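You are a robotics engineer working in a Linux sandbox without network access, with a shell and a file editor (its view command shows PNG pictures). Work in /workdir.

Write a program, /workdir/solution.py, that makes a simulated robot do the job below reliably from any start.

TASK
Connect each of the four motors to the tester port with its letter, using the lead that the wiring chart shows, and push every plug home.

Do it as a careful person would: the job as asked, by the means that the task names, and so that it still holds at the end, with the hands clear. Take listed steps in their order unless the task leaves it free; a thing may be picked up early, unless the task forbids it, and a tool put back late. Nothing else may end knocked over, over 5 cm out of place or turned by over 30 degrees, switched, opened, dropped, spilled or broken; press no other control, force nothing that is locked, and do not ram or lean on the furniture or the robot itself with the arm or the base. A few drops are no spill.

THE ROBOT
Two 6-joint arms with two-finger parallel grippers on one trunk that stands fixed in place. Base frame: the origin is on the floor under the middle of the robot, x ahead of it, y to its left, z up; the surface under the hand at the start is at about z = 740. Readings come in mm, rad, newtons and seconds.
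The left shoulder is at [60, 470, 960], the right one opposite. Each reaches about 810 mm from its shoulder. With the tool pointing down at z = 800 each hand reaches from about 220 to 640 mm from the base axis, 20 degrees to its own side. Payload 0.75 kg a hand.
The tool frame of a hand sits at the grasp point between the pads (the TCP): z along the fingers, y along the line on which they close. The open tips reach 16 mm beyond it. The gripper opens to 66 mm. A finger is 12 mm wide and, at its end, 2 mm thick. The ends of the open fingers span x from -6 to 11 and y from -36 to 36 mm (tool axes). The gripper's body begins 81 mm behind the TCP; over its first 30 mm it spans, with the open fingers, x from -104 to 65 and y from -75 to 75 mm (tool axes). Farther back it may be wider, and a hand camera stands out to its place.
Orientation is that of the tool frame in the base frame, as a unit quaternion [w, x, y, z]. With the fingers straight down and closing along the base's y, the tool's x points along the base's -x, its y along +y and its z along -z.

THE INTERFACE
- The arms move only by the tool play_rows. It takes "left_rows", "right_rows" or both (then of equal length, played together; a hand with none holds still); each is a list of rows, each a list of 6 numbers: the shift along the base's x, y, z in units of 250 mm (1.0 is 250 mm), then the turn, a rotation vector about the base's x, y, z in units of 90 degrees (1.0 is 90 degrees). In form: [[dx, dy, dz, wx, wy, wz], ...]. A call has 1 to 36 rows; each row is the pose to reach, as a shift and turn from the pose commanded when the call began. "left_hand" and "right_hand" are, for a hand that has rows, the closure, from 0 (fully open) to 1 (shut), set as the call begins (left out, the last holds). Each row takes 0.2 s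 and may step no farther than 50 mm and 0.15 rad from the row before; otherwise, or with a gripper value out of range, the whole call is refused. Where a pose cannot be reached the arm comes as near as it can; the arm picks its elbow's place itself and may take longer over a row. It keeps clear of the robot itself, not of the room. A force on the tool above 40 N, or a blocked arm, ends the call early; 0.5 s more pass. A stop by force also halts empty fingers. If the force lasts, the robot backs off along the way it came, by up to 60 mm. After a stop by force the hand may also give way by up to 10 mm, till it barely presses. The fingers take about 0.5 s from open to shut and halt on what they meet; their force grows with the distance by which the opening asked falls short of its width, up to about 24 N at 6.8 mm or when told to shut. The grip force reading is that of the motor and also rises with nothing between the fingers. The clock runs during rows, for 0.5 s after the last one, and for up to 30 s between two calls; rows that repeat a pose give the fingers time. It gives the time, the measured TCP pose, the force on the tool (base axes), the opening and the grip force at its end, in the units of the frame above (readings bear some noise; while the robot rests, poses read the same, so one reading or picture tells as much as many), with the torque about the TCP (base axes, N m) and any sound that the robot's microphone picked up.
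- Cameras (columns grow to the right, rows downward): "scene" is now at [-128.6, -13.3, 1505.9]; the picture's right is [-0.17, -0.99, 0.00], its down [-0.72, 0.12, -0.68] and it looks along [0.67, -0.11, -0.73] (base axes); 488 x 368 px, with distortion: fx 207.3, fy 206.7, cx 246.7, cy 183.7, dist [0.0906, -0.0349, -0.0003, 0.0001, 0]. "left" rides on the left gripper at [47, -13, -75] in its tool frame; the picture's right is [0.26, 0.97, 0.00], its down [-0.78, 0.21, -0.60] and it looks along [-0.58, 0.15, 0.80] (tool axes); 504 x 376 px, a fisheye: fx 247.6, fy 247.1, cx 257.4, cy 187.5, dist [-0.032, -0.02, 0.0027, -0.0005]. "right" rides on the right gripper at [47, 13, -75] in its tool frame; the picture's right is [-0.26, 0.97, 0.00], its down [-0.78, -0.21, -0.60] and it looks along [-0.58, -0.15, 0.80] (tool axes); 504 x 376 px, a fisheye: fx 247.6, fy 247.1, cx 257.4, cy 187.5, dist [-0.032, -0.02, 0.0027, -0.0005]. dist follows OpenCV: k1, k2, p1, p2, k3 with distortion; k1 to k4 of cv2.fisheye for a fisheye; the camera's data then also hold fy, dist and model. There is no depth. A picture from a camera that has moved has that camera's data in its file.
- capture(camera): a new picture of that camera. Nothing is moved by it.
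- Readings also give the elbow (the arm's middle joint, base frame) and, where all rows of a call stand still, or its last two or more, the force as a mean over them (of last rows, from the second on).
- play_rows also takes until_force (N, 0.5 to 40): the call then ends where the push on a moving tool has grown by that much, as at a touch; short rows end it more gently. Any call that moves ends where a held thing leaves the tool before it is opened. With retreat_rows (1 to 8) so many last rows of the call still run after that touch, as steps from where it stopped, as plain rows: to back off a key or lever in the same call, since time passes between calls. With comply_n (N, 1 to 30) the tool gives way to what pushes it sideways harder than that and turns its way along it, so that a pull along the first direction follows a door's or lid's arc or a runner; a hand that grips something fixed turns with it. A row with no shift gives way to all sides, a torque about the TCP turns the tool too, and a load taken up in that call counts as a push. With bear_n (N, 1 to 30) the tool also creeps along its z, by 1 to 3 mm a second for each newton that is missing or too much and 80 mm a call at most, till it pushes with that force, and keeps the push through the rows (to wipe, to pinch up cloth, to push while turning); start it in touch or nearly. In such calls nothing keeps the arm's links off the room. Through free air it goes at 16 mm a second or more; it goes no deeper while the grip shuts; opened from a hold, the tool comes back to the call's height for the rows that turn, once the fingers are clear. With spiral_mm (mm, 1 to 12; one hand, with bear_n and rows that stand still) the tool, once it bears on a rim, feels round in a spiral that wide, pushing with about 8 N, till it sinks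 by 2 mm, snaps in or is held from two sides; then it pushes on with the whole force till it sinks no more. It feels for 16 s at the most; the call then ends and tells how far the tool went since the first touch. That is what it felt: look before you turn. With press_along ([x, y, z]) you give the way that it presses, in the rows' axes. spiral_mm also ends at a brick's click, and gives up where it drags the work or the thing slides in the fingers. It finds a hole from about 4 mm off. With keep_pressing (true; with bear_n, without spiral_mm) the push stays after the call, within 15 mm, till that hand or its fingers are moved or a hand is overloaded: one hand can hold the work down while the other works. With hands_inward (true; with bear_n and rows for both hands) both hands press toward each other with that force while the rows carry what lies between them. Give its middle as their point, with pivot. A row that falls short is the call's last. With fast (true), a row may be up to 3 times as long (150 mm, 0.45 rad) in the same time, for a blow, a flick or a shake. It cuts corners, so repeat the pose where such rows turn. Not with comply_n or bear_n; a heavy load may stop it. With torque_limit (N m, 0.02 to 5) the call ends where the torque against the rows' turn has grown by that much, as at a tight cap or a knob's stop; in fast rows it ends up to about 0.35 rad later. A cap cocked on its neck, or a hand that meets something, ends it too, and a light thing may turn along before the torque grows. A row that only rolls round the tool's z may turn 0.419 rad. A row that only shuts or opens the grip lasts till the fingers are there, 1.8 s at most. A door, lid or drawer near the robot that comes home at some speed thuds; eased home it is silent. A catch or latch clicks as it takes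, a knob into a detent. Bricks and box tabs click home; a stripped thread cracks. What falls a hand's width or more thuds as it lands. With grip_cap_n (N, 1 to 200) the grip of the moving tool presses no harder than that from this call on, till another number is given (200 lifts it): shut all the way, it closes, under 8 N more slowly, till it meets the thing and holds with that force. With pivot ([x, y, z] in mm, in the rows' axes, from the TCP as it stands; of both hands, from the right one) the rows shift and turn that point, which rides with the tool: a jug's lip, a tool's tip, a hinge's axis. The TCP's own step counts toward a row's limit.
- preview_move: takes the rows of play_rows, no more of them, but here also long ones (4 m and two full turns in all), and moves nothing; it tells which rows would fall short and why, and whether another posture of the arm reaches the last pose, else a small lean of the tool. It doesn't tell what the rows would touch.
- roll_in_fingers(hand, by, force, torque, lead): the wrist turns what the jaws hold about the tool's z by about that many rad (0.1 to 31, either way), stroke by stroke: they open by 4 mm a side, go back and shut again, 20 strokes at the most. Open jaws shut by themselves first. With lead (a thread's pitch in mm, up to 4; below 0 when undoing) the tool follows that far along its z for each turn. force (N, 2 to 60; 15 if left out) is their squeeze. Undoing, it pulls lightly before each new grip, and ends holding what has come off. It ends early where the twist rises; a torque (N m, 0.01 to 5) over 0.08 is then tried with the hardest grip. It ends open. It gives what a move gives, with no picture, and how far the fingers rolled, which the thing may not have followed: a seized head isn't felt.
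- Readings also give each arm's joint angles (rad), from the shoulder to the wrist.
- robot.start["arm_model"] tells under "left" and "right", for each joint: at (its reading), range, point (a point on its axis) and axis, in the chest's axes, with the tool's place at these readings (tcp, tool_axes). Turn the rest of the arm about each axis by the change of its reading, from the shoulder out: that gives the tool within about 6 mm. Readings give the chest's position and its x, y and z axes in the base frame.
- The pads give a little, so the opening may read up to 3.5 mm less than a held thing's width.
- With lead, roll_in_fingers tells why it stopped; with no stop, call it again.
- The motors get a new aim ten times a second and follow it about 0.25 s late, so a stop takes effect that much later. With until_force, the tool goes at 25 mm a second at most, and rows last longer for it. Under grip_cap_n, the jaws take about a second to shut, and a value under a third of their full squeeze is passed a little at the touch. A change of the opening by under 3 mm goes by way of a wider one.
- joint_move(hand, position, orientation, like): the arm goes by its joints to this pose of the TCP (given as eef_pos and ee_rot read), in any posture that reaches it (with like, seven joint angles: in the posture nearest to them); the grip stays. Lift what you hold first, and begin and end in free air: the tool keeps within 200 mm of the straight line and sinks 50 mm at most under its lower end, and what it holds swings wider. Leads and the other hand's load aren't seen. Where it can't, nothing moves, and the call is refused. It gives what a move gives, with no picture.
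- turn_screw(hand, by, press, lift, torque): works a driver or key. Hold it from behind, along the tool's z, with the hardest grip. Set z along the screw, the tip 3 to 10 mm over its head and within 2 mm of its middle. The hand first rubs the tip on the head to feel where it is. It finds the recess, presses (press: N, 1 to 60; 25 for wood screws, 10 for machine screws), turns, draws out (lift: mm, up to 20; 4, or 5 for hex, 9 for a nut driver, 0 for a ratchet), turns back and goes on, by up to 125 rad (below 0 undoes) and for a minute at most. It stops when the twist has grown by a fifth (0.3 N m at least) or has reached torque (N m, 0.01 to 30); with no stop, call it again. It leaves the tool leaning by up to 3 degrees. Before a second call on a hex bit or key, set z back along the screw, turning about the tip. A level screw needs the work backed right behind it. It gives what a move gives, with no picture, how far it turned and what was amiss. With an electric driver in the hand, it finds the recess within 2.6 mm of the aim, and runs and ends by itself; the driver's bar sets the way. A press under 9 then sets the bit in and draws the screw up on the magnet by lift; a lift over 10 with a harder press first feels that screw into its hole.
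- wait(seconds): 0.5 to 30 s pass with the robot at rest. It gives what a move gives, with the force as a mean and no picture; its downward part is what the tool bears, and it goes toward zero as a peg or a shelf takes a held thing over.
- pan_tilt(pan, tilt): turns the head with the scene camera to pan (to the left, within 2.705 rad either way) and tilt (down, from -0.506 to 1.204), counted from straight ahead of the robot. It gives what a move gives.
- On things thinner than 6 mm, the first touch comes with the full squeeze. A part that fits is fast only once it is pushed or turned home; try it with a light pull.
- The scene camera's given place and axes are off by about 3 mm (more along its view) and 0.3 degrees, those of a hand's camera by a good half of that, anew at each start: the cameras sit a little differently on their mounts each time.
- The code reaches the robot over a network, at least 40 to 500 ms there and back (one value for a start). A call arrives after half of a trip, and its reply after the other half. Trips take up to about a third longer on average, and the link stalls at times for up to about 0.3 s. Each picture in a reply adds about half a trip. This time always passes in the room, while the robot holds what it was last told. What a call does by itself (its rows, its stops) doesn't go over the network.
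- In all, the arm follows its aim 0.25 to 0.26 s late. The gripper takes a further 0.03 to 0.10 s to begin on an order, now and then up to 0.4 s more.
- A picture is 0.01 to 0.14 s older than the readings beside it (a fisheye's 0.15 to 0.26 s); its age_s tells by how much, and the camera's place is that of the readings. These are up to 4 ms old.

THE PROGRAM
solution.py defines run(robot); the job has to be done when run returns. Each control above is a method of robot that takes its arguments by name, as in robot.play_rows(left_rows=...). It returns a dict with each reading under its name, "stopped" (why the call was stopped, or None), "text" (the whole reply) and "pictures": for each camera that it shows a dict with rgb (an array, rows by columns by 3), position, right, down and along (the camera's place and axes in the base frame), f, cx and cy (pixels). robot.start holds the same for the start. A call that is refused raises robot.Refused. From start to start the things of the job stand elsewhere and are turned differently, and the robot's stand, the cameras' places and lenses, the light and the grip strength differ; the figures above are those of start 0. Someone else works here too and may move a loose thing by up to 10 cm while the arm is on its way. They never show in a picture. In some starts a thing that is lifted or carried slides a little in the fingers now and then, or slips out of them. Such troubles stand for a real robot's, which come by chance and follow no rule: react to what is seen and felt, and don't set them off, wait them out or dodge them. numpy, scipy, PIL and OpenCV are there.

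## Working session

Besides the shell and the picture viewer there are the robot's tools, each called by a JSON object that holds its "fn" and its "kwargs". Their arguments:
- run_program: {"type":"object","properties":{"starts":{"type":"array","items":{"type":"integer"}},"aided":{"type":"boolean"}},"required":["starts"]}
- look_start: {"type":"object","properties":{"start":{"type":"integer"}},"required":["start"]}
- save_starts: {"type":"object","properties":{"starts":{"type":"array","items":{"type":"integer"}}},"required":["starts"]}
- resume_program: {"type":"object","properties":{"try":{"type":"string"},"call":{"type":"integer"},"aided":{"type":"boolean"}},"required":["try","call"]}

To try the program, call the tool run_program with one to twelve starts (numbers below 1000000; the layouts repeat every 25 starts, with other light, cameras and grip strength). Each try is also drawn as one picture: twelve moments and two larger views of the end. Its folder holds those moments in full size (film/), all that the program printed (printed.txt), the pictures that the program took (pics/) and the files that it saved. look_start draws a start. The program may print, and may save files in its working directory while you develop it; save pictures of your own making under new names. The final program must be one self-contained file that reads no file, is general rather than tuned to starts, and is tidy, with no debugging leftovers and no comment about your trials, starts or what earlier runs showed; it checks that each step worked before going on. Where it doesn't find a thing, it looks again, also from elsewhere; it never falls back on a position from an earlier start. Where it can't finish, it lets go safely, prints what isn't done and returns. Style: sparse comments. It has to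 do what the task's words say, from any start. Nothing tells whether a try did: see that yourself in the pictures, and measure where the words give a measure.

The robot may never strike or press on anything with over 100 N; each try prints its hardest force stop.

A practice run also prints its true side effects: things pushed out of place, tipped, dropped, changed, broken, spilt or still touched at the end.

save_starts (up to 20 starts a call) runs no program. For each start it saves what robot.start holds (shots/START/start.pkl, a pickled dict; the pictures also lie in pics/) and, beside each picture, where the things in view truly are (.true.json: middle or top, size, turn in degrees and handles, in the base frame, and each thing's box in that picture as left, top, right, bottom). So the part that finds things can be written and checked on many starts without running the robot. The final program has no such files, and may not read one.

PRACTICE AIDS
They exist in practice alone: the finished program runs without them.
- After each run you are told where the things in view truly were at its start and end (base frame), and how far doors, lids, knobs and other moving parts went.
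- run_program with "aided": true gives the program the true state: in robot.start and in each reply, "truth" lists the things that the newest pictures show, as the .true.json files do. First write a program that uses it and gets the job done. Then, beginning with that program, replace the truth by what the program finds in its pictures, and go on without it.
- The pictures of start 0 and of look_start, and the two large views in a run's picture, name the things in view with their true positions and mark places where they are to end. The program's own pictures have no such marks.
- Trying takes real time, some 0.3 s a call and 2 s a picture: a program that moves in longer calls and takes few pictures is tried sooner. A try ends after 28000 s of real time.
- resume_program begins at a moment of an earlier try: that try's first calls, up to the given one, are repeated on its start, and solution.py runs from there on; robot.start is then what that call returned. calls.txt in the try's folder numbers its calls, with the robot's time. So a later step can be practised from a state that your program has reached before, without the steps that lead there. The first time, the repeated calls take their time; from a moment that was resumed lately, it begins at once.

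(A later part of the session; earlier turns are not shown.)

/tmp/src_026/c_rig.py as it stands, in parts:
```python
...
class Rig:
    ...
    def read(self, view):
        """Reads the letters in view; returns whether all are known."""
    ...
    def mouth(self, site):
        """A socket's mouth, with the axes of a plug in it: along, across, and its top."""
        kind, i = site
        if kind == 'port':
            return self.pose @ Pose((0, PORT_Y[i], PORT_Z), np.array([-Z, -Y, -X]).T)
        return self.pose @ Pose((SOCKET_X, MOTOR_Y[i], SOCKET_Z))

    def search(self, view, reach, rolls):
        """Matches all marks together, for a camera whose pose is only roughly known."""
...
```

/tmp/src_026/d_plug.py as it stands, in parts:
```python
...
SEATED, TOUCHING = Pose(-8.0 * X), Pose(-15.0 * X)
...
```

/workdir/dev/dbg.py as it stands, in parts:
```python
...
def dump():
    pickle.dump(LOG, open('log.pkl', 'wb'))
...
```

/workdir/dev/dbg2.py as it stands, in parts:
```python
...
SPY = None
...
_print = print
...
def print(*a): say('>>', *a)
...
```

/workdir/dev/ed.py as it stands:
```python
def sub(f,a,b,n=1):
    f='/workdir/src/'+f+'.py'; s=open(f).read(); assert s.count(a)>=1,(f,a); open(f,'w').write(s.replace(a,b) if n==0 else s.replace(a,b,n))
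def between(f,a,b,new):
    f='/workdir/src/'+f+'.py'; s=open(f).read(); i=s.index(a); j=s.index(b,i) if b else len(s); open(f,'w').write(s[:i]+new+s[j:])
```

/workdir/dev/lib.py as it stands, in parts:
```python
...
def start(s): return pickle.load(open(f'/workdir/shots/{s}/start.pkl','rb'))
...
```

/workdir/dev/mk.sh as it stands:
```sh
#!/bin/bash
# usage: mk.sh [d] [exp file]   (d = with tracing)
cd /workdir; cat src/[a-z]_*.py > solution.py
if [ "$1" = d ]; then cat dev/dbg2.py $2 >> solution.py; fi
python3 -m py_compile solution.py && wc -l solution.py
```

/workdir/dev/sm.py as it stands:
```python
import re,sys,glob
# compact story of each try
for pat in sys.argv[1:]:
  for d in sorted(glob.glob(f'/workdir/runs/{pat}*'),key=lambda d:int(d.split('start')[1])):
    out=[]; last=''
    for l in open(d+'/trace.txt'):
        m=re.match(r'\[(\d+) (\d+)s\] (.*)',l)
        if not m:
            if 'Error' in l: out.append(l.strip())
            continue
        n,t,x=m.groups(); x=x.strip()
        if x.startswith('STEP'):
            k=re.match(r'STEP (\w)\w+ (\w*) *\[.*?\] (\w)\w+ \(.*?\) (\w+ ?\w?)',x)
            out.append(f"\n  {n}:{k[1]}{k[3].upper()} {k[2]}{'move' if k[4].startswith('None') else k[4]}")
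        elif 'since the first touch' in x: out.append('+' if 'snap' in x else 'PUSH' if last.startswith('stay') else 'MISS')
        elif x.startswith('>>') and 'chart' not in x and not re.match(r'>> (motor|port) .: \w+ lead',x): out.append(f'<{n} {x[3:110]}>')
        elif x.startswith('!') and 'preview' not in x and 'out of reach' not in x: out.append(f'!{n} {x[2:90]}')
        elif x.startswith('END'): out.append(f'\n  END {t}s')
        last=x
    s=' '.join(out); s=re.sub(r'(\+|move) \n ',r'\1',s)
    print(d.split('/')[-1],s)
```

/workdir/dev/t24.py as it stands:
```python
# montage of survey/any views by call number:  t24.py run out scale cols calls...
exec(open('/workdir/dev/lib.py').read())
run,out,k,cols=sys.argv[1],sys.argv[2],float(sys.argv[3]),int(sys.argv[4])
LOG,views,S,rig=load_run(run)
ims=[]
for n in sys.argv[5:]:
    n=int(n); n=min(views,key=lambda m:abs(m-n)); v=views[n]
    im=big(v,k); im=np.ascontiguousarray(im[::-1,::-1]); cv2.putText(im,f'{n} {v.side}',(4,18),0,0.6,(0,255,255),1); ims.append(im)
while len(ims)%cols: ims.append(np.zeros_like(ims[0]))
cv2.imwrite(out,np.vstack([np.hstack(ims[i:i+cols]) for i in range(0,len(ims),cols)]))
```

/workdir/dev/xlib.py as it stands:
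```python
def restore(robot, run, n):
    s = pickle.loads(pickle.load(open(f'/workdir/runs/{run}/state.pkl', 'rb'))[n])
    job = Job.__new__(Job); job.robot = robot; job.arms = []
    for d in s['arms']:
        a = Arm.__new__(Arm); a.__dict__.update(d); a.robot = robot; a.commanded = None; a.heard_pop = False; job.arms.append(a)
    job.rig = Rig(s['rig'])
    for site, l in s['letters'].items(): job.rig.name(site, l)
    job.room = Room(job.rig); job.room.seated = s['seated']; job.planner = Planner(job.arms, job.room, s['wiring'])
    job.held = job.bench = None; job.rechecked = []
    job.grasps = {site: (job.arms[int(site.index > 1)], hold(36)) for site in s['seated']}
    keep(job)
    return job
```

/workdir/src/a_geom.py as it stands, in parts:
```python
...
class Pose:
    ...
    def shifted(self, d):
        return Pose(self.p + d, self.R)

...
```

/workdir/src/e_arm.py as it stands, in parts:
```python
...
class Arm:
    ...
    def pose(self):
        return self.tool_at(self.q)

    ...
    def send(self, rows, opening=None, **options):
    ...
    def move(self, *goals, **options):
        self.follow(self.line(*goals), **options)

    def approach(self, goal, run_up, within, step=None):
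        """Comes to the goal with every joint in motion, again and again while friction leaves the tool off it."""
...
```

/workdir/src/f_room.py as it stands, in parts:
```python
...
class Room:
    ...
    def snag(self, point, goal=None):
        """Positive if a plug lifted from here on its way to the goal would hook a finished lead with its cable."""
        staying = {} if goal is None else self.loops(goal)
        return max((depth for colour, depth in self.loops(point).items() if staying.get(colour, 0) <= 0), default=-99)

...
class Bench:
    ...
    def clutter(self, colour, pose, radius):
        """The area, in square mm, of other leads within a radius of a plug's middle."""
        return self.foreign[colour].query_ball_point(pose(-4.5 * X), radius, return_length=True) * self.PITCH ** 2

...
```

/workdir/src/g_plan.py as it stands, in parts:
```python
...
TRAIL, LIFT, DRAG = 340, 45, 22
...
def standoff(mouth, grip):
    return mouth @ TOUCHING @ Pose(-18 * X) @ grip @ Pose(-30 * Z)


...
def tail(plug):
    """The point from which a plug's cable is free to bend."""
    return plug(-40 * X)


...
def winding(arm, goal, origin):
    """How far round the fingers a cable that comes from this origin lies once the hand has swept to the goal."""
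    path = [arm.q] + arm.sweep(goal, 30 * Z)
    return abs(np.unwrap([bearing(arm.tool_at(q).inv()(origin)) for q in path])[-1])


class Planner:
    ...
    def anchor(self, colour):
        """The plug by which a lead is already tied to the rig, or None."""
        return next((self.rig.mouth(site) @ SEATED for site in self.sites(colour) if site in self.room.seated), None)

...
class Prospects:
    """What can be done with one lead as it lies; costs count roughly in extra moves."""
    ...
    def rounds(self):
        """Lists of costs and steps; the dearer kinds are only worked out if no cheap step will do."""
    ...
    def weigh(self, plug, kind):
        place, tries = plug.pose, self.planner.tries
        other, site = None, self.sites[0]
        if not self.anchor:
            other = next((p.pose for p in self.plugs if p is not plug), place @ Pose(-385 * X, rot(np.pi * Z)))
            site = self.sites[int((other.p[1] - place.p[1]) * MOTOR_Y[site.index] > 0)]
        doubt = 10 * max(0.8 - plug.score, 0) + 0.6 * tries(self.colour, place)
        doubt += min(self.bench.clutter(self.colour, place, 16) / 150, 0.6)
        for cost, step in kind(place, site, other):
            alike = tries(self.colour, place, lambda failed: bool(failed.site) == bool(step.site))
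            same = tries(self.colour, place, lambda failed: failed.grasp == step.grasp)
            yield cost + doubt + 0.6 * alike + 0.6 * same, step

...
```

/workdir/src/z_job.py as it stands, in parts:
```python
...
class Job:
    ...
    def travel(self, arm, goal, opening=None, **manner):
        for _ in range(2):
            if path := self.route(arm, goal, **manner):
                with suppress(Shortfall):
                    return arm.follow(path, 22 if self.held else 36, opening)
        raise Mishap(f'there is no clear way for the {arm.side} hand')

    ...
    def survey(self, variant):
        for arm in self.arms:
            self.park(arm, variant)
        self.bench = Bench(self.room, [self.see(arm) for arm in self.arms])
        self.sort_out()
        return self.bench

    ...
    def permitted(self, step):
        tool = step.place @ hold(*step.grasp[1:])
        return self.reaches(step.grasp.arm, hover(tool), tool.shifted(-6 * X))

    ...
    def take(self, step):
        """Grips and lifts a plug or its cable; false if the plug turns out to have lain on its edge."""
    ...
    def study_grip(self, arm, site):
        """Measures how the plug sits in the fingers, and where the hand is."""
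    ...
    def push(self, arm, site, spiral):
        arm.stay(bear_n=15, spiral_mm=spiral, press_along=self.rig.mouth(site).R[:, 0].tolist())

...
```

{"fn": "run_program", "kwargs": {"starts": [11,6,1,13,15]}}

```text
start 11: the program ran to its end; ended at 668 s after 339 calls; force stops 0; side effects: none; picture: runs/047_start11/film.png
truly, at the start (base frame, mm): blue motor lead middle [311.0, 38.0, 743.0]; blue motor plug middle [282.0, 227.0, 746.0], turned 1.0 degrees; blue motor plug middle [352.0, -149.0, 746.0], turned -170.0 degrees; red motor lead middle [269.0, 18.0, 744.0]; red motor plug middle [338.0, 191.0, 746.0], turned -34.0 degrees; red motor plug middle [283.0, -164.0, 746.0], turned -157.0 degrees; yellow motor lead middle [454.0, 52.0, 743.0]; yellow motor plug middle [473.0, 242.0, 746.0], turned -2.0 degrees; yellow motor plug middle [436.0, -139.0, 746.0], turned 175.0 degrees; green motor lead middle [442.0, 114.0, 744.0]; green motor plug middle [401.0, 301.0, 746.0], turned 6.0 degrees; green motor plug middle [487.0, -72.0, 746.0], turned -171.0 degrees; towel tray middle [440.0, 555.0, 752.0], turned -90.0 degrees; control board middle [455.0, -335.0, 750.0], turned -93.0 degrees; fan bridge middle [305.0, -370.0, 750.0], turned -87.0 degrees; wiring chart middle [703.0, 81.0, 873.0], turned -95.0 degrees
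truly, at the end (base frame, mm): blue motor lead middle [476.0, -23.0, 806.0]; blue motor plug middle [540.0, 70.0, 784.0], turned 92.0 degrees; blue motor plug middle [505.0, -120.0, 779.0], turned -90.0 degrees; red motor lead middle [457.0, 184.0, 782.0]; red motor plug middle [505.0, 218.0, 779.0], turned -90.0 degrees; red motor plug middle [539.0, 147.0, 784.0], turned 92.0 degrees; yellow motor lead middle [459.0, -5.0, 792.0]; yellow motor plug middle [539.0, 33.0, 785.0], turned 90.0 degrees; yellow motor plug middle [505.0, -38.0, 779.0], turned -89.0 degrees; green motor lead middle [481.0, 209.0, 778.0]; green motor plug middle [505.0, 300.0, 779.0], turned -90.0 degrees; green motor plug middle [539.0, 110.0, 785.0], turned 89.0 degrees; control board middle [455.0, -335.0, 750.0], turned -93.0 degrees; fan bridge middle [305.0, -370.0, 750.0], turned -87.0 degrees; towel tray middle [440.0, 555.0, 752.0], turned -90.0 degrees; wiring chart middle [703.0, 81.0, 873.0], turned -95.0 degrees

start 6: the program ran to its end; ended at 799 s after 372 calls; force stops 1, the hardest at 40 N; side effects: none; picture: runs/047_start6/film.png
truly, at the start (base frame, mm): blue motor lead middle [318.0, -53.0, 743.0]; blue motor plug middle [313.0, 139.0, 746.0], turned 2.0 degrees; blue motor plug middle [323.0, -245.0, 746.0], turned -178.0 degrees; red motor lead middle [471.0, -111.0, 743.0]; red motor plug middle [470.0, 81.0, 746.0], turned 1.0 degrees; red motor plug middle [472.0, -303.0, 746.0], turned -179.0 degrees; yellow motor lead middle [449.0, -55.0, 743.0]; yellow motor plug middle [458.0, 136.0, 746.0], turned -6.0 degrees; yellow motor plug middle [441.0, -247.0, 746.0], turned 177.0 degrees; green motor lead middle [490.0, -26.0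, 743.0]; green motor plug middle [496.0, 165.0, 746.0], turned -2.0 degrees; green motor plug middle [484.0, -218.0, 746.0], turned 176.0 degrees; control board middle [455.0, -435.0, 750.0], turned -93.0 degrees; fan bridge middle [305.0, -470.0, 750.0], turned -87.0 degrees; towel tray middle [440.0, 455.0, 752.0], turned -90.0 degrees; wiring chart middle [719.0, -26.0, 873.0], turned -81.0 degrees
truly, at the end (base frame, mm): blue motor lead middle [473.0, -123.0, 796.0]; blue motor plug middle [540.0, -29.0, 784.0], turned 88.0 degrees; blue motor plug middle [504.0, -220.0, 779.0], turned -89.0 degrees; red motor lead middle [457.0, 84.0, 781.0]; red motor plug middle [505.0, 118.0, 779.0], turned -90.0 degrees; red motor plug middle [540.0, 47.0, 784.0], turned 88.0 degrees; yellow motor lead middle [464.0, -96.0, 779.0]; yellow motor plug middle [540.0, -67.0, 784.0], turned 91.0 degrees; yellow motor plug middle [505.0, -138.0, 779.0], turned -89.0 degrees; green motor lead middle [465.0, 96.0, 771.0]; green motor plug middle [505.0, 200.0, 779.0], turned -90.0 degrees; green motor plug middle [539.0, 9.0, 785.0], turned 90.0 degrees; control board middle [455.0, -435.0, 750.0], turned -93.0 degrees; towel tray middle [440.0, 455.0, 752.0], turned -90.0 degrees; fan bridge middle [305.0, -470.0, 750.0], turned -87.0 degrees; wiring chart middle [719.0, -26.0, 873.0], turned -81.0 degrees

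start 1: the program ran to its end; ended at 622 s after 336 calls; force stops 0; side effects: none; picture: runs/047_start1/film.png
truly, at the start (base frame, mm): blue motor lead middle [407.0, 47.0, 743.0]; blue motor plug middle [458.0, 232.0, 746.0], turned -15.0 degrees; blue motor plug middle [357.0, -138.0, 746.0], turned 164.0 degrees; red motor lead middle [343.0, 130.0, 743.0]; red motor plug middle [349.0, 322.0, 746.0], turned -2.0 degrees; red motor plug middle [337.0, -62.0, 746.0], turned 178.0 degrees; yellow motor lead middle [429.0, 53.0, 744.0]; yellow motor plug middle [391.0, 239.0, 746.0], turned 3.0 degrees; yellow motor plug middle [472.0, -132.0, 746.0], turned -176.0 degrees; green motor lead middle [478.0, 106.0, 743.0]; green motor plug middle [469.0, 297.0, 746.0], turned 6.0 degrees; green motor plug middle [484.0, -86.0, 746.0], turned -178.0 degrees; towel tray middle [440.0, 555.0, 752.0], turned -90.0 degrees; fan bridge middle [305.0, -370.0, 750.0], turned -87.0 degrees
truly, at the end (base frame, mm): blue motor lead middle [473.0, -23.0, 799.0]; blue motor plug middle [540.0, 71.0, 784.0], turned 90.0 degrees; blue motor plug middle [505.0, -120.0, 779.0], turned -90.0 degrees; red motor lead middle [458.0, 182.0, 780.0]; red motor plug middle [505.0, 218.0, 779.0], turned -90.0 degrees; red motor plug middle [540.0, 147.0, 784.0], turned 90.0 degrees; yellow motor lead middle [465.0, -2.0, 789.0]; yellow motor plug middle [540.0, 33.0, 784.0], turned 89.0 degrees; yellow motor plug middle [505.0, -38.0, 778.0], turned -89.0 degrees; green motor lead middle [483.0, 208.0, 777.0]; green motor plug middle [505.0, 300.0, 779.0], turned -90.0 degrees; green motor plug middle [540.0, 110.0, 784.0], turned 88.0 degrees; control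 board middle [455.0, -335.0, 750.0], turned -93.0 degrees; fan bridge middle [305.0, -370.0, 750.0], turned -87.0 degrees; towel tray middle [440.0, 555.0, 752.0], turned -90.0 degrees; wiring chart middle [717.0, 101.0, 873.0], turned -98.0 degrees

start 13: the program ran to its end; ended at 535 s after 286 calls; force stops 0; side effects: none; picture: runs/047_start13/film.png
truly, at the start (base frame, mm): blue motor lead middle [292.0, -198.0, 744.0]; blue motor plug middle [306.0, -7.0, 746.0], turned -3.0 degrees; blue motor plug middle [270.0, -388.0, 746.0], turned 173.0 degrees; red motor lead middle [285.0, -157.0, 743.0]; red motor plug middle [259.0, 29.0, 746.0], turned -6.0 degrees; red motor plug middle [336.0, -340.0, 746.0], turned -170.0 degrees; yellow motor lead middle [399.0, -169.0, 744.0]; yellow motor plug middle [422.0, 21.0, 746.0], turned -11.0 degrees; yellow motor plug middle [384.0, -361.0, 746.0], turned 175.0 degrees; green motor lead middle [394.0, -81.0, 743.0]; green motor plug middle [357.0, 103.0, 746.0], turned -3.0 degrees; green motor plug middle [470.0, -256.0, 746.0], turned -157.0 degrees; control board middle [455.0, -535.0, 750.0], turned -93.0 degrees; fan bridge middle [305.0, -570.0, 750.0], turned -87.0 degrees; wiring chart middle [707.0, -98.0, 873.0], turned -87.0 degrees; towel tray middle [440.0, 355.0, 752.0], turned -90.0 degrees
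truly, at the end (base frame, mm): blue motor lead middle [472.0, -223.0, 795.0]; blue motor plug middle [539.0, -129.0, 784.0], turned 90.0 degrees; blue motor plug middle [505.0, -320.0, 779.0], turned -90.0 degrees; red motor lead middle [461.0, -15.0, 786.0]; red motor plug middle [504.0, 18.0, 778.0], turned -91.0 degrees; red motor plug middle [539.0, -53.0, 784.0], turned 91.0 degrees; yellow motor lead middle [466.0, -199.0, 781.0]; yellow motor plug middle [540.0, -167.0, 784.0], turned 90.0 degrees; yellow motor plug middle [505.0, -238.0, 779.0], turned -90.0 degrees; green motor lead middle [482.0, 8.0, 780.0]; green motor plug middle [505.0, 100.0, 779.0], turned -90.0 degrees; green motor plug middle [540.0, -91.0, 784.0], turned 90.0 degrees; towel tray middle [440.0, 355.0, 752.0], turned -90.0 degrees; control board middle [455.0, -535.0, 750.0], turned -93.0 degrees; fan bridge middle [305.0, -570.0, 750.0], turned -87.0 degrees; wiring chart middle [707.0, -98.0, 873.0], turned -87.0 degrees

start 15: the program ran to its end; ended at 715 s after 360 calls; force stops 0; side effects: none; picture: runs/047_start15/film.png
truly, at the start (base frame, mm): blue motor lead middle [285.0, -131.0, 743.0]; blue motor plug middle [265.0, 60.0, 746.0], turned 6.0 degrees; blue motor plug middle [306.0, -322.0, 746.0], turned -174.0 degrees; red motor lead middle [461.0, -63.0, 743.0]; red motor plug middle [460.0, 128.0, 746.0], turned -3.0 degrees; red motor plug middle [459.0, -253.0, 746.0], turned 176.0 degrees; yellow motor lead middle [450.0, -67.0, 744.0]; yellow motor plug middle [500.0, 118.0, 746.0], turned -10.0 degrees; yellow motor plug middle [407.0, -253.0, 746.0], turned 173.0 degrees; green motor lead middle [414.0, 40.0, 743.0];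 green motor plug middle [407.0, 232.0, 746.0], turned 2.0 degrees; green motor plug middle [417.0, -152.0, 749.0], turned 180.0 degrees
truly, at the end (base frame, mm): blue motor lead middle [473.0, -124.0, 795.0]; blue motor plug middle [539.0, -29.0, 784.0], turned 91.0 degrees; blue motor plug middle [505.0, -220.0, 779.0], turned -90.0 degrees; red motor lead middle [457.0, 78.0, 777.0]; red motor plug middle [505.0, 118.0, 779.0], turned -90.0 degrees; red motor plug middle [540.0, 47.0, 784.0], turned 89.0 degrees; yellow motor lead middle [462.0, -97.0, 779.0]; yellow motor plug middle [540.0, -67.0, 784.0], turned 91.0 degrees; yellow motor plug middle [505.0, -138.0, 779.0], turned -90.0 degrees; green motor lead middle [477.0, 106.0, 786.0]; green motor plug middle [504.0, 200.0, 780.0], turned -89.0 degrees; green motor plug middle [540.0, 9.0, 784.0], turned 90.0 degrees; control board middle [455.0, -435.0, 750.0], turned -93.0 degrees; towel tray middle [440.0, 455.0, 752.0], turned -90.0 degrees; fan bridge middle [305.0, -470.0, 750.0], turned -87.0 degrees; wiring chart middle [710.0, -69.0, 873.0], turned -100.0 degrees
```

```bash
cd /workdir; python3 dev/sm.py 047
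```

```text
047_start1 
  34:gL move 50:gL motor Y + 80:gL port Y + 115:yR motor E MISS + 160:yL port E + 192:bR motor Z MISS + 233:bL port Z + 262:rL motor X + 295:rL port X + END 622s
047_start6 
  42:gL move 58:gL motor Y + 88:gL port Y + 127:rL motor X !135 play_rows ['stopped in row 1 (left hand): the force on the tool passed its limit at 40 N <135 red lead: the fingers closed to 2.3 mm> 
  143:rR move 159:rR move 175:rL motor X + 206:rL port X + 233:yR motor E + 267:yL CABLEmove 282:yR port E + 308:bR motor Z + 335:bR port Z + END 798s
047_start11 
  42:gL motor Y + 70:gL port Y + 97:yR motor E + 127:yL port E MISS MISS MISS + 199:rL motor X + 229:rL port X + 253:bR motor Z MISS + 302:bL port Z + END 668s
047_start13 
  30:yR motor E + 53:yR port E + 82:gL motor Y + 112:gR port Y MISS + 159:bR motor Z + 186:bR port Z + 217:rL motor X + 250:rR port X + END 534s
047_start15 
  42:gL motor Y + 72:gL port Y + 105:yR motor E + 131:yR port E MISS + 168:rL motor X !176 play_rows ['stopped in row 10 (left hand): the held thing left the tool; the commanded p <176 red lead: stopped in row 10 (left hand): the held thing left the tool; the commanded pose is now the measur> 
  183:rL motor X + 214:rR move 232:rL port X <245 red lead: the plug has shifted too far in the fingers> 
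  254:rR move 269:rL port X + 300:bR motor Z + 329:bR port Z + END 715s
```

```bash
cd /workdir; awk -F'[][ ]' '$2>=126 && $2<=143' runs/047_start6/trace.txt | cut -c1-220; python3 dev/t43.py 047 | cut -c1-200 | tail -9; python3 dev/t24.py 047_start6 /tmp/v.png 1.5 2 130 141
```

```text
[126 269s]   over red [468.  81. 743.] {'green'}
[126 269s]   bench red [(0.94, [478, -294, 746, -86]), (0.89, [471, 90, 746, 79])] []
[127 269s] STEP red  [471, 90, 746, 79] left (14, 0, 0) motor X None
[130 281s]   fix left 3 [-0.5 -2.2 -0.3 -0.4  0.   0. ]
[130 281s]   fit 70 [ 0.5 -0.  -0.2  0.4 -0.1 -0.5] at [470.   88.6 745.8] []
[130 281s]   crowding 79
[134 288s]   approach [4.2, 0.6] [-0.5  0.4  0.1] F [-4.8  4.1  5.2]
[135 289s]   ! play_rows ['stopped in row 1 (left hand): the force on the tool passed its limit at 40 N (the readings are from after the stop); the commanded pose is now the measured one']
[135 289s]   stay {'opening': 0} opening 2.3 moved [ 0.3 -3.2 10.5]
[135 289s] >> red lead: the fingers closed to 2.3 mm
[136 291s]   stay {'opening': 26} opening 26.2 moved [ 1.4  0.4 -2.8]
[141 301s]   fix left 7 [ 0.6  0.4 -0.7  0.2 -0.  -0.1]
[142 301s]   fix right 8 [ 0.7 -0.   0.1 -0.  -0.1 -0.1]
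[142 301s]   bench red [(0.95, [478, -295, 746, -86]), (0.77, [473, 68, 746, -112])] []
[143 301s] STEP red  [478, -295, 746, -86] right (0, 0, 0) None [420, -279, 746, -99]
('R', 'port Z') 3 miss 0 approaches 3.3 last>0.5: 0 went [-3.1 -3.7 -8.3]
/047_start1 133 R motor E 14, 8, 9 1 [0.9, 0.4] [-0.4 -0.4 -0. ] [ 6.3 -2.6 -1.4]
/047_start1 214 R motor Z 28, 0, 0 1 [0.8, 0.5, 0.4, 0.2] [ 0.   0.2 -0.1] [ 1.4 -0.5 -2.7]
047_start11 143 L port E 36, 0, 0 1 [0.8, 0.2] [-0.  -0.2  0.1] [ 0.7 -1.2 -0.3]
047_start11 157 L port E 36, 0, 0 2 [0.7, 1.1, 0.4, 0.4] [-0.3  0.2  0. ] [-2.5 -3.  -0.4]
047_start11 167 L port E 36, 0, 0 3 [0.7, 0.4] [ 0.1 -0.3  0.2] [ 0.9  0.7 -0.3]
047_start11 275 R motor Z 35, 0, 0 1 [0.7, 0.6, 0.3] [-0.6  0.2  0.2] [ 0.2  0.2 -1.5]
047_start13 131 R port Y 36, 0, 0 1 [1.2, 0.1] [-0.1  0.1 -0.4] [-8.  -6.4 -0.9]
047_start15 149 R port E 36, 8, 0 1 [1.3, 0.6, 0.4] [-0.4  0.   0.2] [-0.2 -1.7 -0.5]
```

View /tmp/v.png

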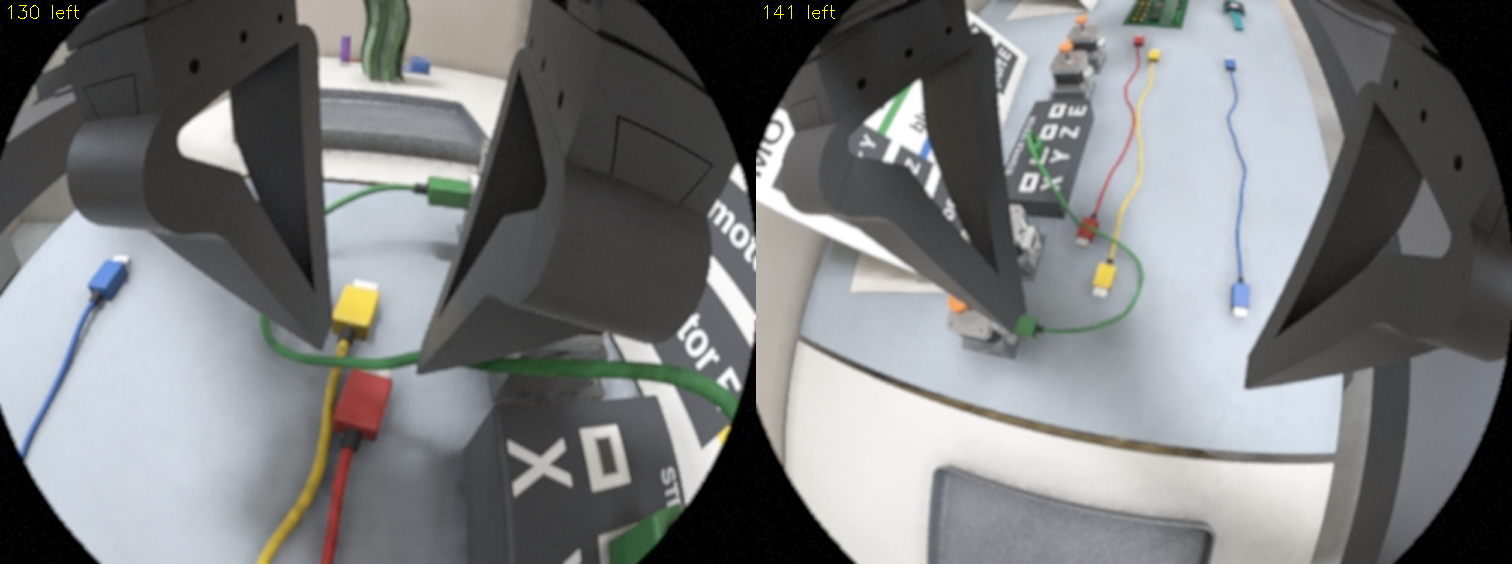

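```bash
cd /workdir; cat > dev/t63.py <<'EOF'
import re,sys,glob,collections
import numpy as np
rows=[]
for pat in sys.argv[1:]:
  for d in sorted(glob.glob(f'/workdir/runs/{pat}*')):
    step=None; prev=''; pend=None; fixes=[]
    for l in open(d+'/trace.txt'):
        m=re.match(r'\[(\d+) (\d+)s\] (.*)',l)
        if not m: continue
        n,t,x=m.groups(); x=x.strip()
        if x.startswith('STEP'):
            k=re.match(r'STEP (\w)\w+ (\w*) *\[.*?\] (\w)\w+ \((.*?)\) (\w+ ?\w?)',x); step=(k[3].upper(),k[5],k[4]); tries=0
        if x.startswith('fix'): fixes.append(int(x.split()[2]))
        if x.startswith('approach'):
            k=re.match(r'approach \[(.*?)\] \[(.*?)\]',x); ap=np.array(k[2].split(),float)
        if 'since the first touch' in x and prev.startswith('approach'):
            went=np.array(re.search(r'touch: \[(.*?)\]',x)[1].split(','),float); tries+=1; pend=(went,'snap' in x,t)
        elif x.startswith('stay') and pend:
            moved=np.array(re.search(r'moved \[(.*?)\]',x)[1].split(),float)
            rows.append((step[1],step[0],d.split('/')[-1].replace('start',''),n,step[2],tries,fixes[-1],ap,moved-pend[0],pend[0],pend[1],int(t)-t0)); pend=None
        if not pend: t0=int(t)
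        prev=x
np.set_printoptions(precision=1,suppress=True)
g=collections.defaultdict(list)
for r in rows: g[r[0],r[1]].append(r)
for k in sorted(g):
    v=g[k]; ok=[r for r in v if r[10]]; print(k,len(ok),'/',len(v),'pre',np.median([r[8] for r in ok],0),'sd',np.std([r[8] for r in ok],0),'went',np.median([r[9] for r in ok],0),'secs',sorted(r[11] for r in ok))
    for r in v:
        if not r[10]: print('     ',*r[2:7],'ap',r[7],'pre',r[8],'went',r[9])
EOF
python3 dev/t63.py 042 043 047
```

```text
('motor E', 'R') 15 / 18 pre [ 2.3  1.5 -0.7] sd [1.  0.4 0.6] went [ 7.5 -0.9  0.6] secs [5, 5, 5, 5, 5, 6, 6, 7, 7, 8, 10, 10, 15, 16, 18]
      042_15 158 35, 0, 0 1 5 ap [-0.3  0.2  0.2] pre [ 2.   3.4 -1.5] went [ 1.1 -1.2 -0.5]
      043_6 289 28, 0, 9 1 3 ap [-0.   0.3  0.2] pre [ 1.9  2.5 -2.1] went [ 1.2 -1.4  0.1]
      047_1 133 14, 8, 9 1 3 ap [-0.4 -0.4 -0. ] pre [ 1.9  5.7 -1.8] went [ 6.3 -2.6 -1.4]
('motor X', 'L') 16 / 18 pre [ 2.  -1.6 -0.2] sd [0.8 0.5 0.4] went [7.4 0.8 0.6] secs [4, 4, 4, 5, 5, 5, 5, 5, 5, 5, 5, 6, 6, 7, 8, 9]
      043_12 173 28, 0, 0 1 6 ap [-0.4  0.2 -0.1] pre [ 3.  -1.9 -1.1] went [  9.7   2.5 -10.6]
      043_12 195 28, 0, 0 2 6 ap [ 0.1 -0.   0.4] pre [ 1.9 -0.9 -1.4] went [7.  3.  3.6]
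('motor Y', 'L') 16 / 17 pre [ 2.3 -1.2 -0.4] sd [0.8 0.4 0.6] went [6.7 0.5 0.6] secs [3, 3, 3, 3, 4, 4, 4, 4, 5, 5, 5, 6, 6, 7, 7, 9]
      043_12 50 20, 0, -9 1 5 ap [-0.4 -0.  -0.4] pre [ 2.5 -1.6 -2.3] went [ 3.8 -0.1  3.5]
('motor Z', 'R') 15 / 24 pre [ 3.1  1.6 -0.5] sd [0.9 0.5 0.6] went [ 7.2 -0.8  0.2] secs [4, 4, 4, 5, 5, 5, 5, 5, 6, 7, 7, 7, 7, 7, 9]
      043_1 205 28, 0, 0 1 3 ap [ 0.1 -0.3 -0.1] pre [ 3.1  2.1 -1.1] went [ 1.9 -1.1 -2.1]
      043_1 223 28, 0, 0 2 3 ap [-0.7  0.2 -0.3] pre [ 3.1  2.7 -1.8] went [ 2.5 -1.5 -2.5]
      043_1 237 28, 0, 0 3 3 ap [-0.1  0.  -0.2] pre [ 2.4  3.1 -2.3] went [ 2.5 -1.   2.5]
      043_1 284 35, 0, 0 1 3 ap [ 0.   0.2 -0.2] pre [ 2.7  1.6 -1.8] went [ 1.4 -0.8 -1.9]
      043_11 460 35, 0, 0 1 3 ap [ 0.4 -0.1 -0.3] pre [ 3.4  3.  -1.6] went [ 0.7  0.3 -0.4]
      043_11 478 35, 0, 0 2 3 ap [ 0.2  0.3 -0.2] pre [ 2.5  2.  -0.7] went [ 1.3 -1.4  0.7]
      043_11 488 35, 0, 0 3 3 ap [ 0.2 -0.1 -0.1] pre [ 2.6  3.3 -1.6] went [ 0.3  0.3 -0.9]
      047_1 214 28, 0, 0 1 3 ap [ 0.   0.2 -0.1] pre [ 2.7  2.5 -1.4] went [ 1.4 -0.5 -2.7]
      047_11 275 35, 0, 0 1 3 ap [-0.6  0.2  0.2] pre [ 5.   1.8 -2.1] went [ 0.2  0.2 -1.5]
('port E', 'L') 5 / 8 pre [ 1.7 -1.4 -1.9] sd [0.4 0.4 0.6] went [-3.9  2.8 -8.3] secs [9, 9, 10, 11, 11]
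      047_11 143 36, 0, 0 1 5 ap [-0.  -0.2  0.1] pre [ 1.6 -1.2 -2.9] went [ 0.7 -1.2 -0.3]
      047_11 157 36, 0, 0 2 4 ap [-0.3  0.2  0. ] pre [ 1.5 -1.9 -2.1] went [-2.5 -3.  -0.4]
      047_11 167 36, 0, 0 3 4 ap [ 0.1 -0.3  0.2] pre [ 1.6 -1.3 -2.3] went [ 0.9  0.7 -0.3]
('port E', 'R') 10 / 11 pre [ 1.5  1.5 -2. ] sd [0.6 0.8 1. ] went [-3.2 -2.2 -8.2] secs [5, 6, 8, 9, 9, 9, 10, 10, 12, 14]
      047_15 149 36, 8, 0 1 3 ap [-0.4  0.   0.2] pre [ 2.7  1.8 -3.1] went [-0.2 -1.7 -0.5]
('port X', 'L') 13 / 13 pre [ 0.5 -1.4 -3.6] sd [0.8 0.7 1.4] went [-1.4  1.8 -7.8] secs [5, 5, 6, 6, 6, 6, 6, 8, 8, 10, 10, 12, 13]
('port X', 'R') 2 / 2 pre [ 0.9  1.2 -1.9] sd [0.6 0.2 0.8] went [-1.8 -2.6 -8.1] secs [6, 9]
('port Y', 'L') 12 / 17 pre [ 0.7 -1.  -3.2] sd [0.7 0.7 1.7] went [-2.5  2.2 -8.1] secs [5, 5, 5, 6, 6, 7, 7, 9, 9, 10, 11, 16]
      043_11 100 41, 8, 0 1 4 ap [ 0.1  0.3 -0.7] pre [ 1.8 -1.7 -1.3] went [-0.2  0.4 -0.5]
      043_6 96 36, 0, 0 1 4 ap [-0.  -0.1  0.3] pre [ 0.9 -2.5 -3.3] went [-2.1  1.2 -0.7]
      043_6 106 36, 0, 0 2 4 ap [-0.2 -0.1  0.5] pre [ 1.2 -2.5 -3.4] went [-4.6  1.5 -0.6]
      043_6 122 36, 0, 0 3 4 ap [ 0.1  0.2 -0. ] pre [-0.5 -4.5 -2.8] went [-1.8 -0.5 -0.4]
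      043_6 140 36, 0, 0 4 4 ap [ 0.3  0.1 -0.4] pre [-0.3 -3.9 -2.6] went [-7.2  2.2 -0.9]
('port Y', 'R') 3 / 4 pre [ 1.4  1.9 -2.9] sd [0.  0.3 1.1] went [-3.9 -3.7 -8.7] secs [8, 9, 11]
      047_13 131 36, 0, 0 1 2 ap [-0.1  0.1 -0.4] pre [ 1.3  1.4 -1.5] went [-8.  -6.4 -0.9]
('port Z', 'L') 6 / 7 pre [ 1.1 -1.7 -3. ] sd [0.8 0.3 1.7] went [-2.8  1.5 -8. ] secs [6, 8, 9, 9, 9, 11]
      042_16 310 36, 0, 0 1 1 ap [-0.1  0.2 -0.1] pre [ 0.5 -3.1 -4.8] went [ 2.2 -0.8 -0.2]
('port Z', 'R') 9 / 9 pre [ 1.2  1.5 -2.1] sd [0.9 0.7 0.7] went [-1.8 -1.8 -7.8] secs [4, 5, 5, 6, 7, 8, 9, 9, 14]
```

```bash
cd /workdir; cat > /tmp/e.py <<'EOF'
exec(open('/workdir/dev/ed.py').read())
sub('g_plan','''        doubt += min(self.bench.clutter(self.colour, place, 16) / 150, 0.6)
''','''        doubt += min(self.bench.clutter(self.colour, place, 16) / 150, 0.6)
        doubt += np.interp(self.room.snag(place.p), (-12, 0, 30, 45), (0, 1.2, 1.2, 0))
''')
EOF
python3 /tmp/e.py; cat > dev/x11.py <<'EOF'
exec(open('/workdir/dev/xlib.py').read())
import json
def _run(robot):
    run, n, colour = json.load(open('/workdir/dev/x11.json'))[str(round(robot.start['time_s'], 0))[:-2]]
    job = restore(robot, run, n); b = job.survey(0)
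    step = next(s for o in Prospects(job.planner, b, colour).rounds() for _, s in sorted(o, key=lambda o: o[0]) if job.permitted(s))
    arm, site = step.grasp.arm, step.site; job.take(step)
    if step.spot: arm.move(step.spot @ job.held[1], pace=15)
    grip = job.held[1]; mouth = job.rig.mouth(site); axis = mouth.R[:, 0]; anchor = job.planner.anchor(colour)
    flipped = site.kind == 'port' and winding(arm, standoff(mouth, grip), tail(anchor) if anchor else step.place(-TRAIL * X)) > np.pi
    job.travel(arm, standoff(mouth, grip), flipped=flipped)
    _print(run, arm.side, site, step.grasp[1:], 'cols: outward -1..2.6; rows: up / toward robot')
    out = arm.sign * (1 if site.kind == 'motor' else -1)
    for up in ((0.8, 2.0, -0.4) if site.kind == 'motor' else (0, 1.3, -1.3)):
        line = []
        for side in (-1, 0.2, 1.4, 2.6):
            aim = mouth @ TOUCHING @ Pose((0, out * side, up))
            grip = job.study_grip(arm, site); arm.move(aim @ Pose(-8 * X) @ grip, pace=12); grip = job.study_grip(arm, site)
            arm.approach(aim @ Pose(-2.5 * X) @ grip, -9 * axis, 0.4, arm.inch); t = SPY.t
            job.push(arm, site, 4); ok = 'snap' in arm.reply.get('heard', '')
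            line.append(f'{SPY.t - t:4.0f}' if ok else '   X')
            arm.move(arm.pose.shifted(-18 * axis), standoff(mouth, grip), pace=6)
        _print(f'{up:5.1f}', *line)
EOF
cat > dev/x11cfg.py <<'EOF'
import pickle,json,sys
cfg={}
for a in sys.argv[1:]:
    run,n,c=a.split(':'); n=int(n); L=pickle.load(open(f'/workdir/runs/{run}/log.pkl','rb')); t=round(L[n-1][2]['time_s'])
    for d in range(-3,4): cfg[str(t+d)]=(run,n,c)
    print(run,n-1,t)
json.dump(cfg,open('/workdir/dev/x11.json','w'))
EOF
python3 dev/x11cfg.py 047_start11:127:yellow 047_start13:112:green 047_start1:192:blue 047_start15:72:green 047_start11:253:blue 047_start15:42:green; dev/mk.sh d dev/x11.py
```

```text
1864 solution.pyTraceback (most recent call last):
  File "/workdir/dev/x11cfg.py", line 4, in <module>
    run,n,c=a.split(':'); n=int(n); L=pickle.load(open(f'/workdir/runs/{run}/log.pkl','rb')); t=round(L[n-1][2]['time_s'])
                                                                                                      ~~~~~~~~~^^^^^^^^^^
KeyError: 'time_s'
```

```bash
cd /workdir; cat > dev/x11cfg.py <<'EOF'
import pickle,json,sys
cfg={}
for a in sys.argv[1:]:
    run,n,c=a.split(':'); n=int(n); L=pickle.load(open(f'/workdir/runs/{run}/log.pkl','rb'))
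    k=max(i for i in range(n+1) if 'time_s' in L[i][2]); t=round(L[k][2]['time_s'])
    for d in range(-2,3): cfg[str(t+d)]=(run,n,c)
    print(run,k,L[k][0],t)
json.dump(cfg,open('/workdir/dev/x11.json','w'))
EOF
python3 dev/x11cfg.py 047_start11:127:yellow 047_start13:112:green 047_start1:192:blue 047_start15:72:green 047_start11:253:blue 047_start15:42:green; sed -n 122,128p runs/047_start11/calls.txt | cut -c1-80
```

```text
047_start11 124 play_rows 240
047_start13 109 play_rows 205
047_start1 189 play_rows 355
047_start15 69 play_rows 137
047_start11 250 play_rows 491
047_start15 41 play_rows 82
122 233.5 s capture
123 235.3 s play_rows
124 239.5 s play_rows
125 239.7 s capture
126 240.0 s capture
127 243.8 s preview_move
128 249.8 s play_rows
```

{"fn": "resume_program", "kwargs": {"try": "047_start11", "call": 124}}

```text
start 11: the program ran to its end; ended at 288 s after 26 calls; force stops 1, the hardest at 40 N; side effects: wr yellow plug motor is still touched; wr yellow lead is still touched; picture: runs/048_start11/film.png
truly, at the start (base frame, mm): blue motor lead middle [311.0, 38.0, 743.0]; blue motor plug middle [282.0, 227.0, 746.0], turned 1.0 degrees; blue motor plug middle [352.0, -149.0, 746.0], turned -170.0 degrees; red motor lead middle [269.0, 18.0, 744.0]; red motor plug middle [338.0, 191.0, 746.0], turned -34.0 degrees; red motor plug middle [283.0, -164.0, 746.0], turned -157.0 degrees; yellow motor lead middle [454.0, 52.0, 743.0]; yellow motor plug middle [473.0, 242.0, 746.0], turned -2.0 degrees; yellow motor plug middle [436.0, -139.0, 746.0], turned 175.0 degrees; green motor lead middle [442.0, 114.0, 744.0]; green motor plug middle [401.0, 301.0, 746.0], turned 6.0 degrees; green motor plug middle [487.0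, -72.0, 746.0], turned -171.0 degrees; towel tray middle [440.0, 555.0, 752.0], turned -90.0 degrees; control board middle [455.0, -335.0, 750.0], turned -93.0 degrees; fan bridge middle [305.0, -370.0, 750.0], turned -87.0 degrees; wiring chart middle [703.0, 81.0, 873.0], turned -95.0 degrees
truly, at the end (base frame, mm): blue motor lead middle [311.0, 38.0, 743.0]; blue motor plug middle [282.0, 227.0, 746.0], turned 1.0 degrees; blue motor plug middle [352.0, -149.0, 746.0], turned -170.0 degrees; red motor lead middle [269.0, 18.0, 744.0]; red motor plug middle [338.0, 191.0, 746.0], turned -34.0 degrees; red motor plug middle [283.0, -164.0, 746.0], turned -157.0 degrees; yellow motor lead middle [461.0, -25.0, 816.0]; yellow motor plug middle [536.0, 34.0, 786.0], turned 88.0 degrees; yellow motor plug middle [505.0, -38.0, 779.0], turned -89.0 degrees; green motor lead middle [464.0, 206.0, 786.0]; green motor plug middle [505.0, 300.0, 779.0], turned -90.0 degrees; green motor plug middle [539.0, 109.0, 785.0], turned 90.0 degrees; wiring chart middle [703.0, 81.0, 873.0], turned -95.0 degrees; control board middle [455.0, -335.0, 750.0], turned -93.0 degrees; fan bridge middle [305.0, -370.0, 750.0], turned -87.0 degrees
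047_start11 left Site(kind='port', index=3) (36, 0, 0) cols: outward -1..2.6; rows: up / toward robot
CRASH
```

{"fn": "resume_program", "kwargs": {"try": "047_start13", "call": 109}}

```text
start 13: the program ran to its end; ended at 258 s after 33 calls; force stops 1, the hardest at 40 N; side effects: wr green plug port is still touched; picture: runs/049_start13/film.png
truly, at the start (base frame, mm): blue motor lead middle [292.0, -198.0, 744.0]; blue motor plug middle [306.0, -7.0, 746.0], turned -3.0 degrees; blue motor plug middle [270.0, -388.0, 746.0], turned 173.0 degrees; red motor lead middle [285.0, -157.0, 743.0]; red motor plug middle [259.0, 29.0, 746.0], turned -6.0 degrees; red motor plug middle [336.0, -340.0, 746.0], turned -170.0 degrees; yellow motor lead middle [399.0, -169.0, 744.0]; yellow motor plug middle [422.0, 21.0, 746.0], turned -11.0 degrees; yellow motor plug middle [384.0, -361.0, 746.0], turned 175.0 degrees; green motor lead middle [394.0, -81.0, 743.0]; green motor plug middle [357.0, 103.0, 746.0], turned -3.0 degrees; green motor plug middle [470.0, -256.0, 746.0], turned -157.0 degrees; control board middle [455.0, -535.0, 750.0], turned -93.0 degrees; fan bridge middle [305.0, -570.0, 750.0], turned -87.0 degrees; wiring chart middle [707.0, -98.0, 873.0], turned -87.0 degrees; towel tray middle [440.0, 355.0, 752.0], turned -90.0 degrees
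truly, at the end (base frame, mm): blue motor lead middle [292.0, -198.0, 744.0]; blue motor plug middle [306.0, -7.0, 746.0], turned -3.0 degrees; blue motor plug middle [270.0, -388.0, 746.0], turned 173.0 degrees; red motor lead middle [285.0, -157.0, 743.0]; red motor plug middle [259.0, 29.0, 746.0], turned -6.0 degrees; red motor plug middle [336.0, -340.0, 746.0], turned -170.0 degrees; yellow motor lead middle [466.0, -199.0, 781.0]; yellow motor plug middle [540.0, -167.0, 784.0], turned 90.0 degrees; yellow motor plug middle [505.0, -238.0, 779.0], turned -90.0 degrees; green motor lead middle [456.0, 6.0, 788.0]; green motor plug middle [505.0, 100.0, 779.0], turned -90.0 degrees; green motor plug middle [535.0, -92.0, 787.0], turned 91.0 degrees; wiring chart middle [707.0, -98.0, 873.0], turned -87.0 degrees; towel tray middle [440.0, 355.0, 752.0], turned -90.0 degrees; control board middle [455.0, -535.0, 750.0], turned -93.0 degrees
047_start13 right Site(kind='port', index=1) (36, 0, 0) cols: outward -1..2.6; rows: up / toward robot
CRASH
```

{"fn": "resume_program", "kwargs": {"try": "047_start1", "call": 189}}

```text
start 1: the program ran to its end; ended at 675 s after 176 calls; force stops 0; side effects: wr blue plug port is still touched; picture: runs/050_start1/film.png
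truly, at the start (base frame, mm): blue motor lead middle [407.0, 47.0, 743.0]; blue motor plug middle [458.0, 232.0, 746.0], turned -15.0 degrees; blue motor plug middle [357.0, -138.0, 746.0], turned 164.0 degrees; red motor lead middle [343.0, 130.0, 743.0]; red motor plug middle [349.0, 322.0, 746.0], turned -2.0 degrees; red motor plug middle [337.0, -62.0, 746.0], turned 178.0 degrees; yellow motor lead middle [429.0, 53.0, 744.0]; yellow motor plug middle [391.0, 239.0, 746.0], turned 3.0 degrees; yellow motor plug middle [472.0, -132.0, 746.0], turned -176.0 degrees; green motor lead middle [478.0, 106.0, 743.0]; green motor plug middle [469.0, 297.0, 746.0], turned 6.0 degrees; green motor plug middle [484.0, -86.0, 746.0], turned -178.0 degrees; towel tray middle [440.0, 555.0, 752.0], turned -90.0 degrees; fan bridge middle [305.0, -370.0, 750.0], turned -87.0 degrees
truly, at the end (base frame, mm): blue motor lead middle [376.0, -14.0, 762.0]; blue motor plug middle [430.0, 147.0, 746.0], turned -38.0 degrees; blue motor plug middle [463.0, -121.0, 803.0], turned -90.0 degrees; red motor lead middle [343.0, 130.0, 743.0]; red motor plug middle [349.0, 322.0, 746.0], turned -2.0 degrees; red motor plug middle [337.0, -62.0, 746.0], turned 178.0 degrees; yellow motor lead middle [464.0, -3.0, 791.0]; yellow motor plug middle [540.0, 33.0, 784.0], turned 89.0 degrees; yellow motor plug middle [505.0, -38.0, 778.0], turned -89.0 degrees; green motor lead middle [468.0, 206.0, 784.0]; green motor plug middle [505.0, 300.0, 779.0], turned -90.0 degrees; green motor plug middle [539.0, 109.0, 784.0], turned 88.0 degrees; control board middle [455.0, -335.0, 750.0], turned -93.0 degrees; fan bridge middle [305.0, -370.0, 750.0], turned -87.0 degrees; wiring chart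 middle [717.0, 101.0, 873.0], turned -98.0 degrees; towel tray middle [440.0, 555.0, 752.0], turned -90.0 degrees
047_start1 right Site(kind='motor', index=3) (28, 0, 0) cols: outward -1..2.6; rows: up / toward robot
  0.8    X    X    8    5
  2.0    X    X    X    7
 -0.4    X    9    8    6
```

```bash
cd /workdir; python3 - <<'EOF'
s=open('dev/x11.py').read()
s=s.replace("for side in (-1, 0.2, 1.4, 2.6):","for side in (-1, 0.4, 1.8, 3.2):").replace("outward -1..2.6","outward -1, .4, 1.8, 3.2")
s=s.replace("""            arm.move(arm.pose.shifted(-18 * axis), standoff(mouth, grip), pace=6)
""","""            p0 = arm.pose.p
            for k in range(5 * ok):
                arm.send({arm.side + '_rows': [[0] * 6] * 5}, bear_n=22, comply_n=2, press_along=(-axis).tolist())
                if (p0 - arm.pose.p) @ axis > 7: break
            arm.move(arm.pose.shifted(-10 * axis), standoff(mouth, grip), pace=8)
""")
s=s.replace("        _print(f'{up:5.1f}', *line)","        _print(f'{up:5.1f}', *line)")
open('dev/x11.py','w').write(s)
EOF
dev/mk.sh d dev/x11.py
```

```text
1868 solution.py
```

{"fn": "resume_program", "kwargs": {"try": "047_start11", "call": 124}}

```text
start 11: the program ran to its end; ended at 547 s after 197 calls; force stops 0; side effects: wr yellow plug motor is still touched; wr yellow lead is still touched; picture: runs/051_start11/film.png
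truly, at the start (base frame, mm): blue motor lead middle [311.0, 38.0, 743.0]; blue motor plug middle [282.0, 227.0, 746.0], turned 1.0 degrees; blue motor plug middle [352.0, -149.0, 746.0], turned -170.0 degrees; red motor lead middle [269.0, 18.0, 744.0]; red motor plug middle [338.0, 191.0, 746.0], turned -34.0 degrees; red motor plug middle [283.0, -164.0, 746.0], turned -157.0 degrees; yellow motor lead middle [454.0, 52.0, 743.0]; yellow motor plug middle [473.0, 242.0, 746.0], turned -2.0 degrees; yellow motor plug middle [436.0, -139.0, 746.0], turned 175.0 degrees; green motor lead middle [442.0, 114.0, 744.0]; green motor plug middle [401.0, 301.0, 746.0], turned 6.0 degrees; green motor plug middle [487.0, -72.0, 746.0], turned -171.0 degrees; towel tray middle [440.0, 555.0, 752.0], turned -90.0 degrees; control board middle [455.0, -335.0, 750.0], turned -93.0 degrees; fan bridge middle [305.0, -370.0, 750.0], turned -87.0 degrees; wiring chart middle [703.0, 81.0, 873.0], turned -95.0 degrees
truly, at the end (base frame, mm): blue motor lead middle [311.0, 38.0, 743.0]; blue motor plug middle [282.0, 227.0, 746.0], turned 1.0 degrees; blue motor plug middle [352.0, -149.0, 746.0], turned -170.0 degrees; red motor lead middle [269.0, 18.0, 744.0]; red motor plug middle [338.0, 191.0, 746.0], turned -34.0 degrees; red motor plug middle [283.0, -164.0, 746.0], turned -157.0 degrees; yellow motor lead middle [467.0, -7.0, 828.0]; yellow motor plug middle [527.0, 32.0, 831.0], turned 91.0 degrees; yellow motor plug middle [505.0, -38.0, 779.0], turned -89.0 degrees; green motor lead middle [464.0, 206.0, 786.0]; green motor plug middle [505.0, 300.0, 779.0], turned -90.0 degrees; green motor plug middle [539.0, 109.0, 785.0], turned 90.0 degrees; wiring chart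 middle [703.0, 81.0, 873.0], turned -95.0 degrees; control board middle [455.0, -335.0, 750.0], turned -93.0 degrees; fan bridge middle [305.0, -370.0, 750.0], turned -87.0 degrees
047_start11 left Site(kind='port', index=3) (36, 0, 0) cols: outward -1, .4, 1.8, 3.2; rows: up / toward robot
  0.0   10    X    8    5
  1.3    X    6    7    5
 -1.3    X    7    3    3
```

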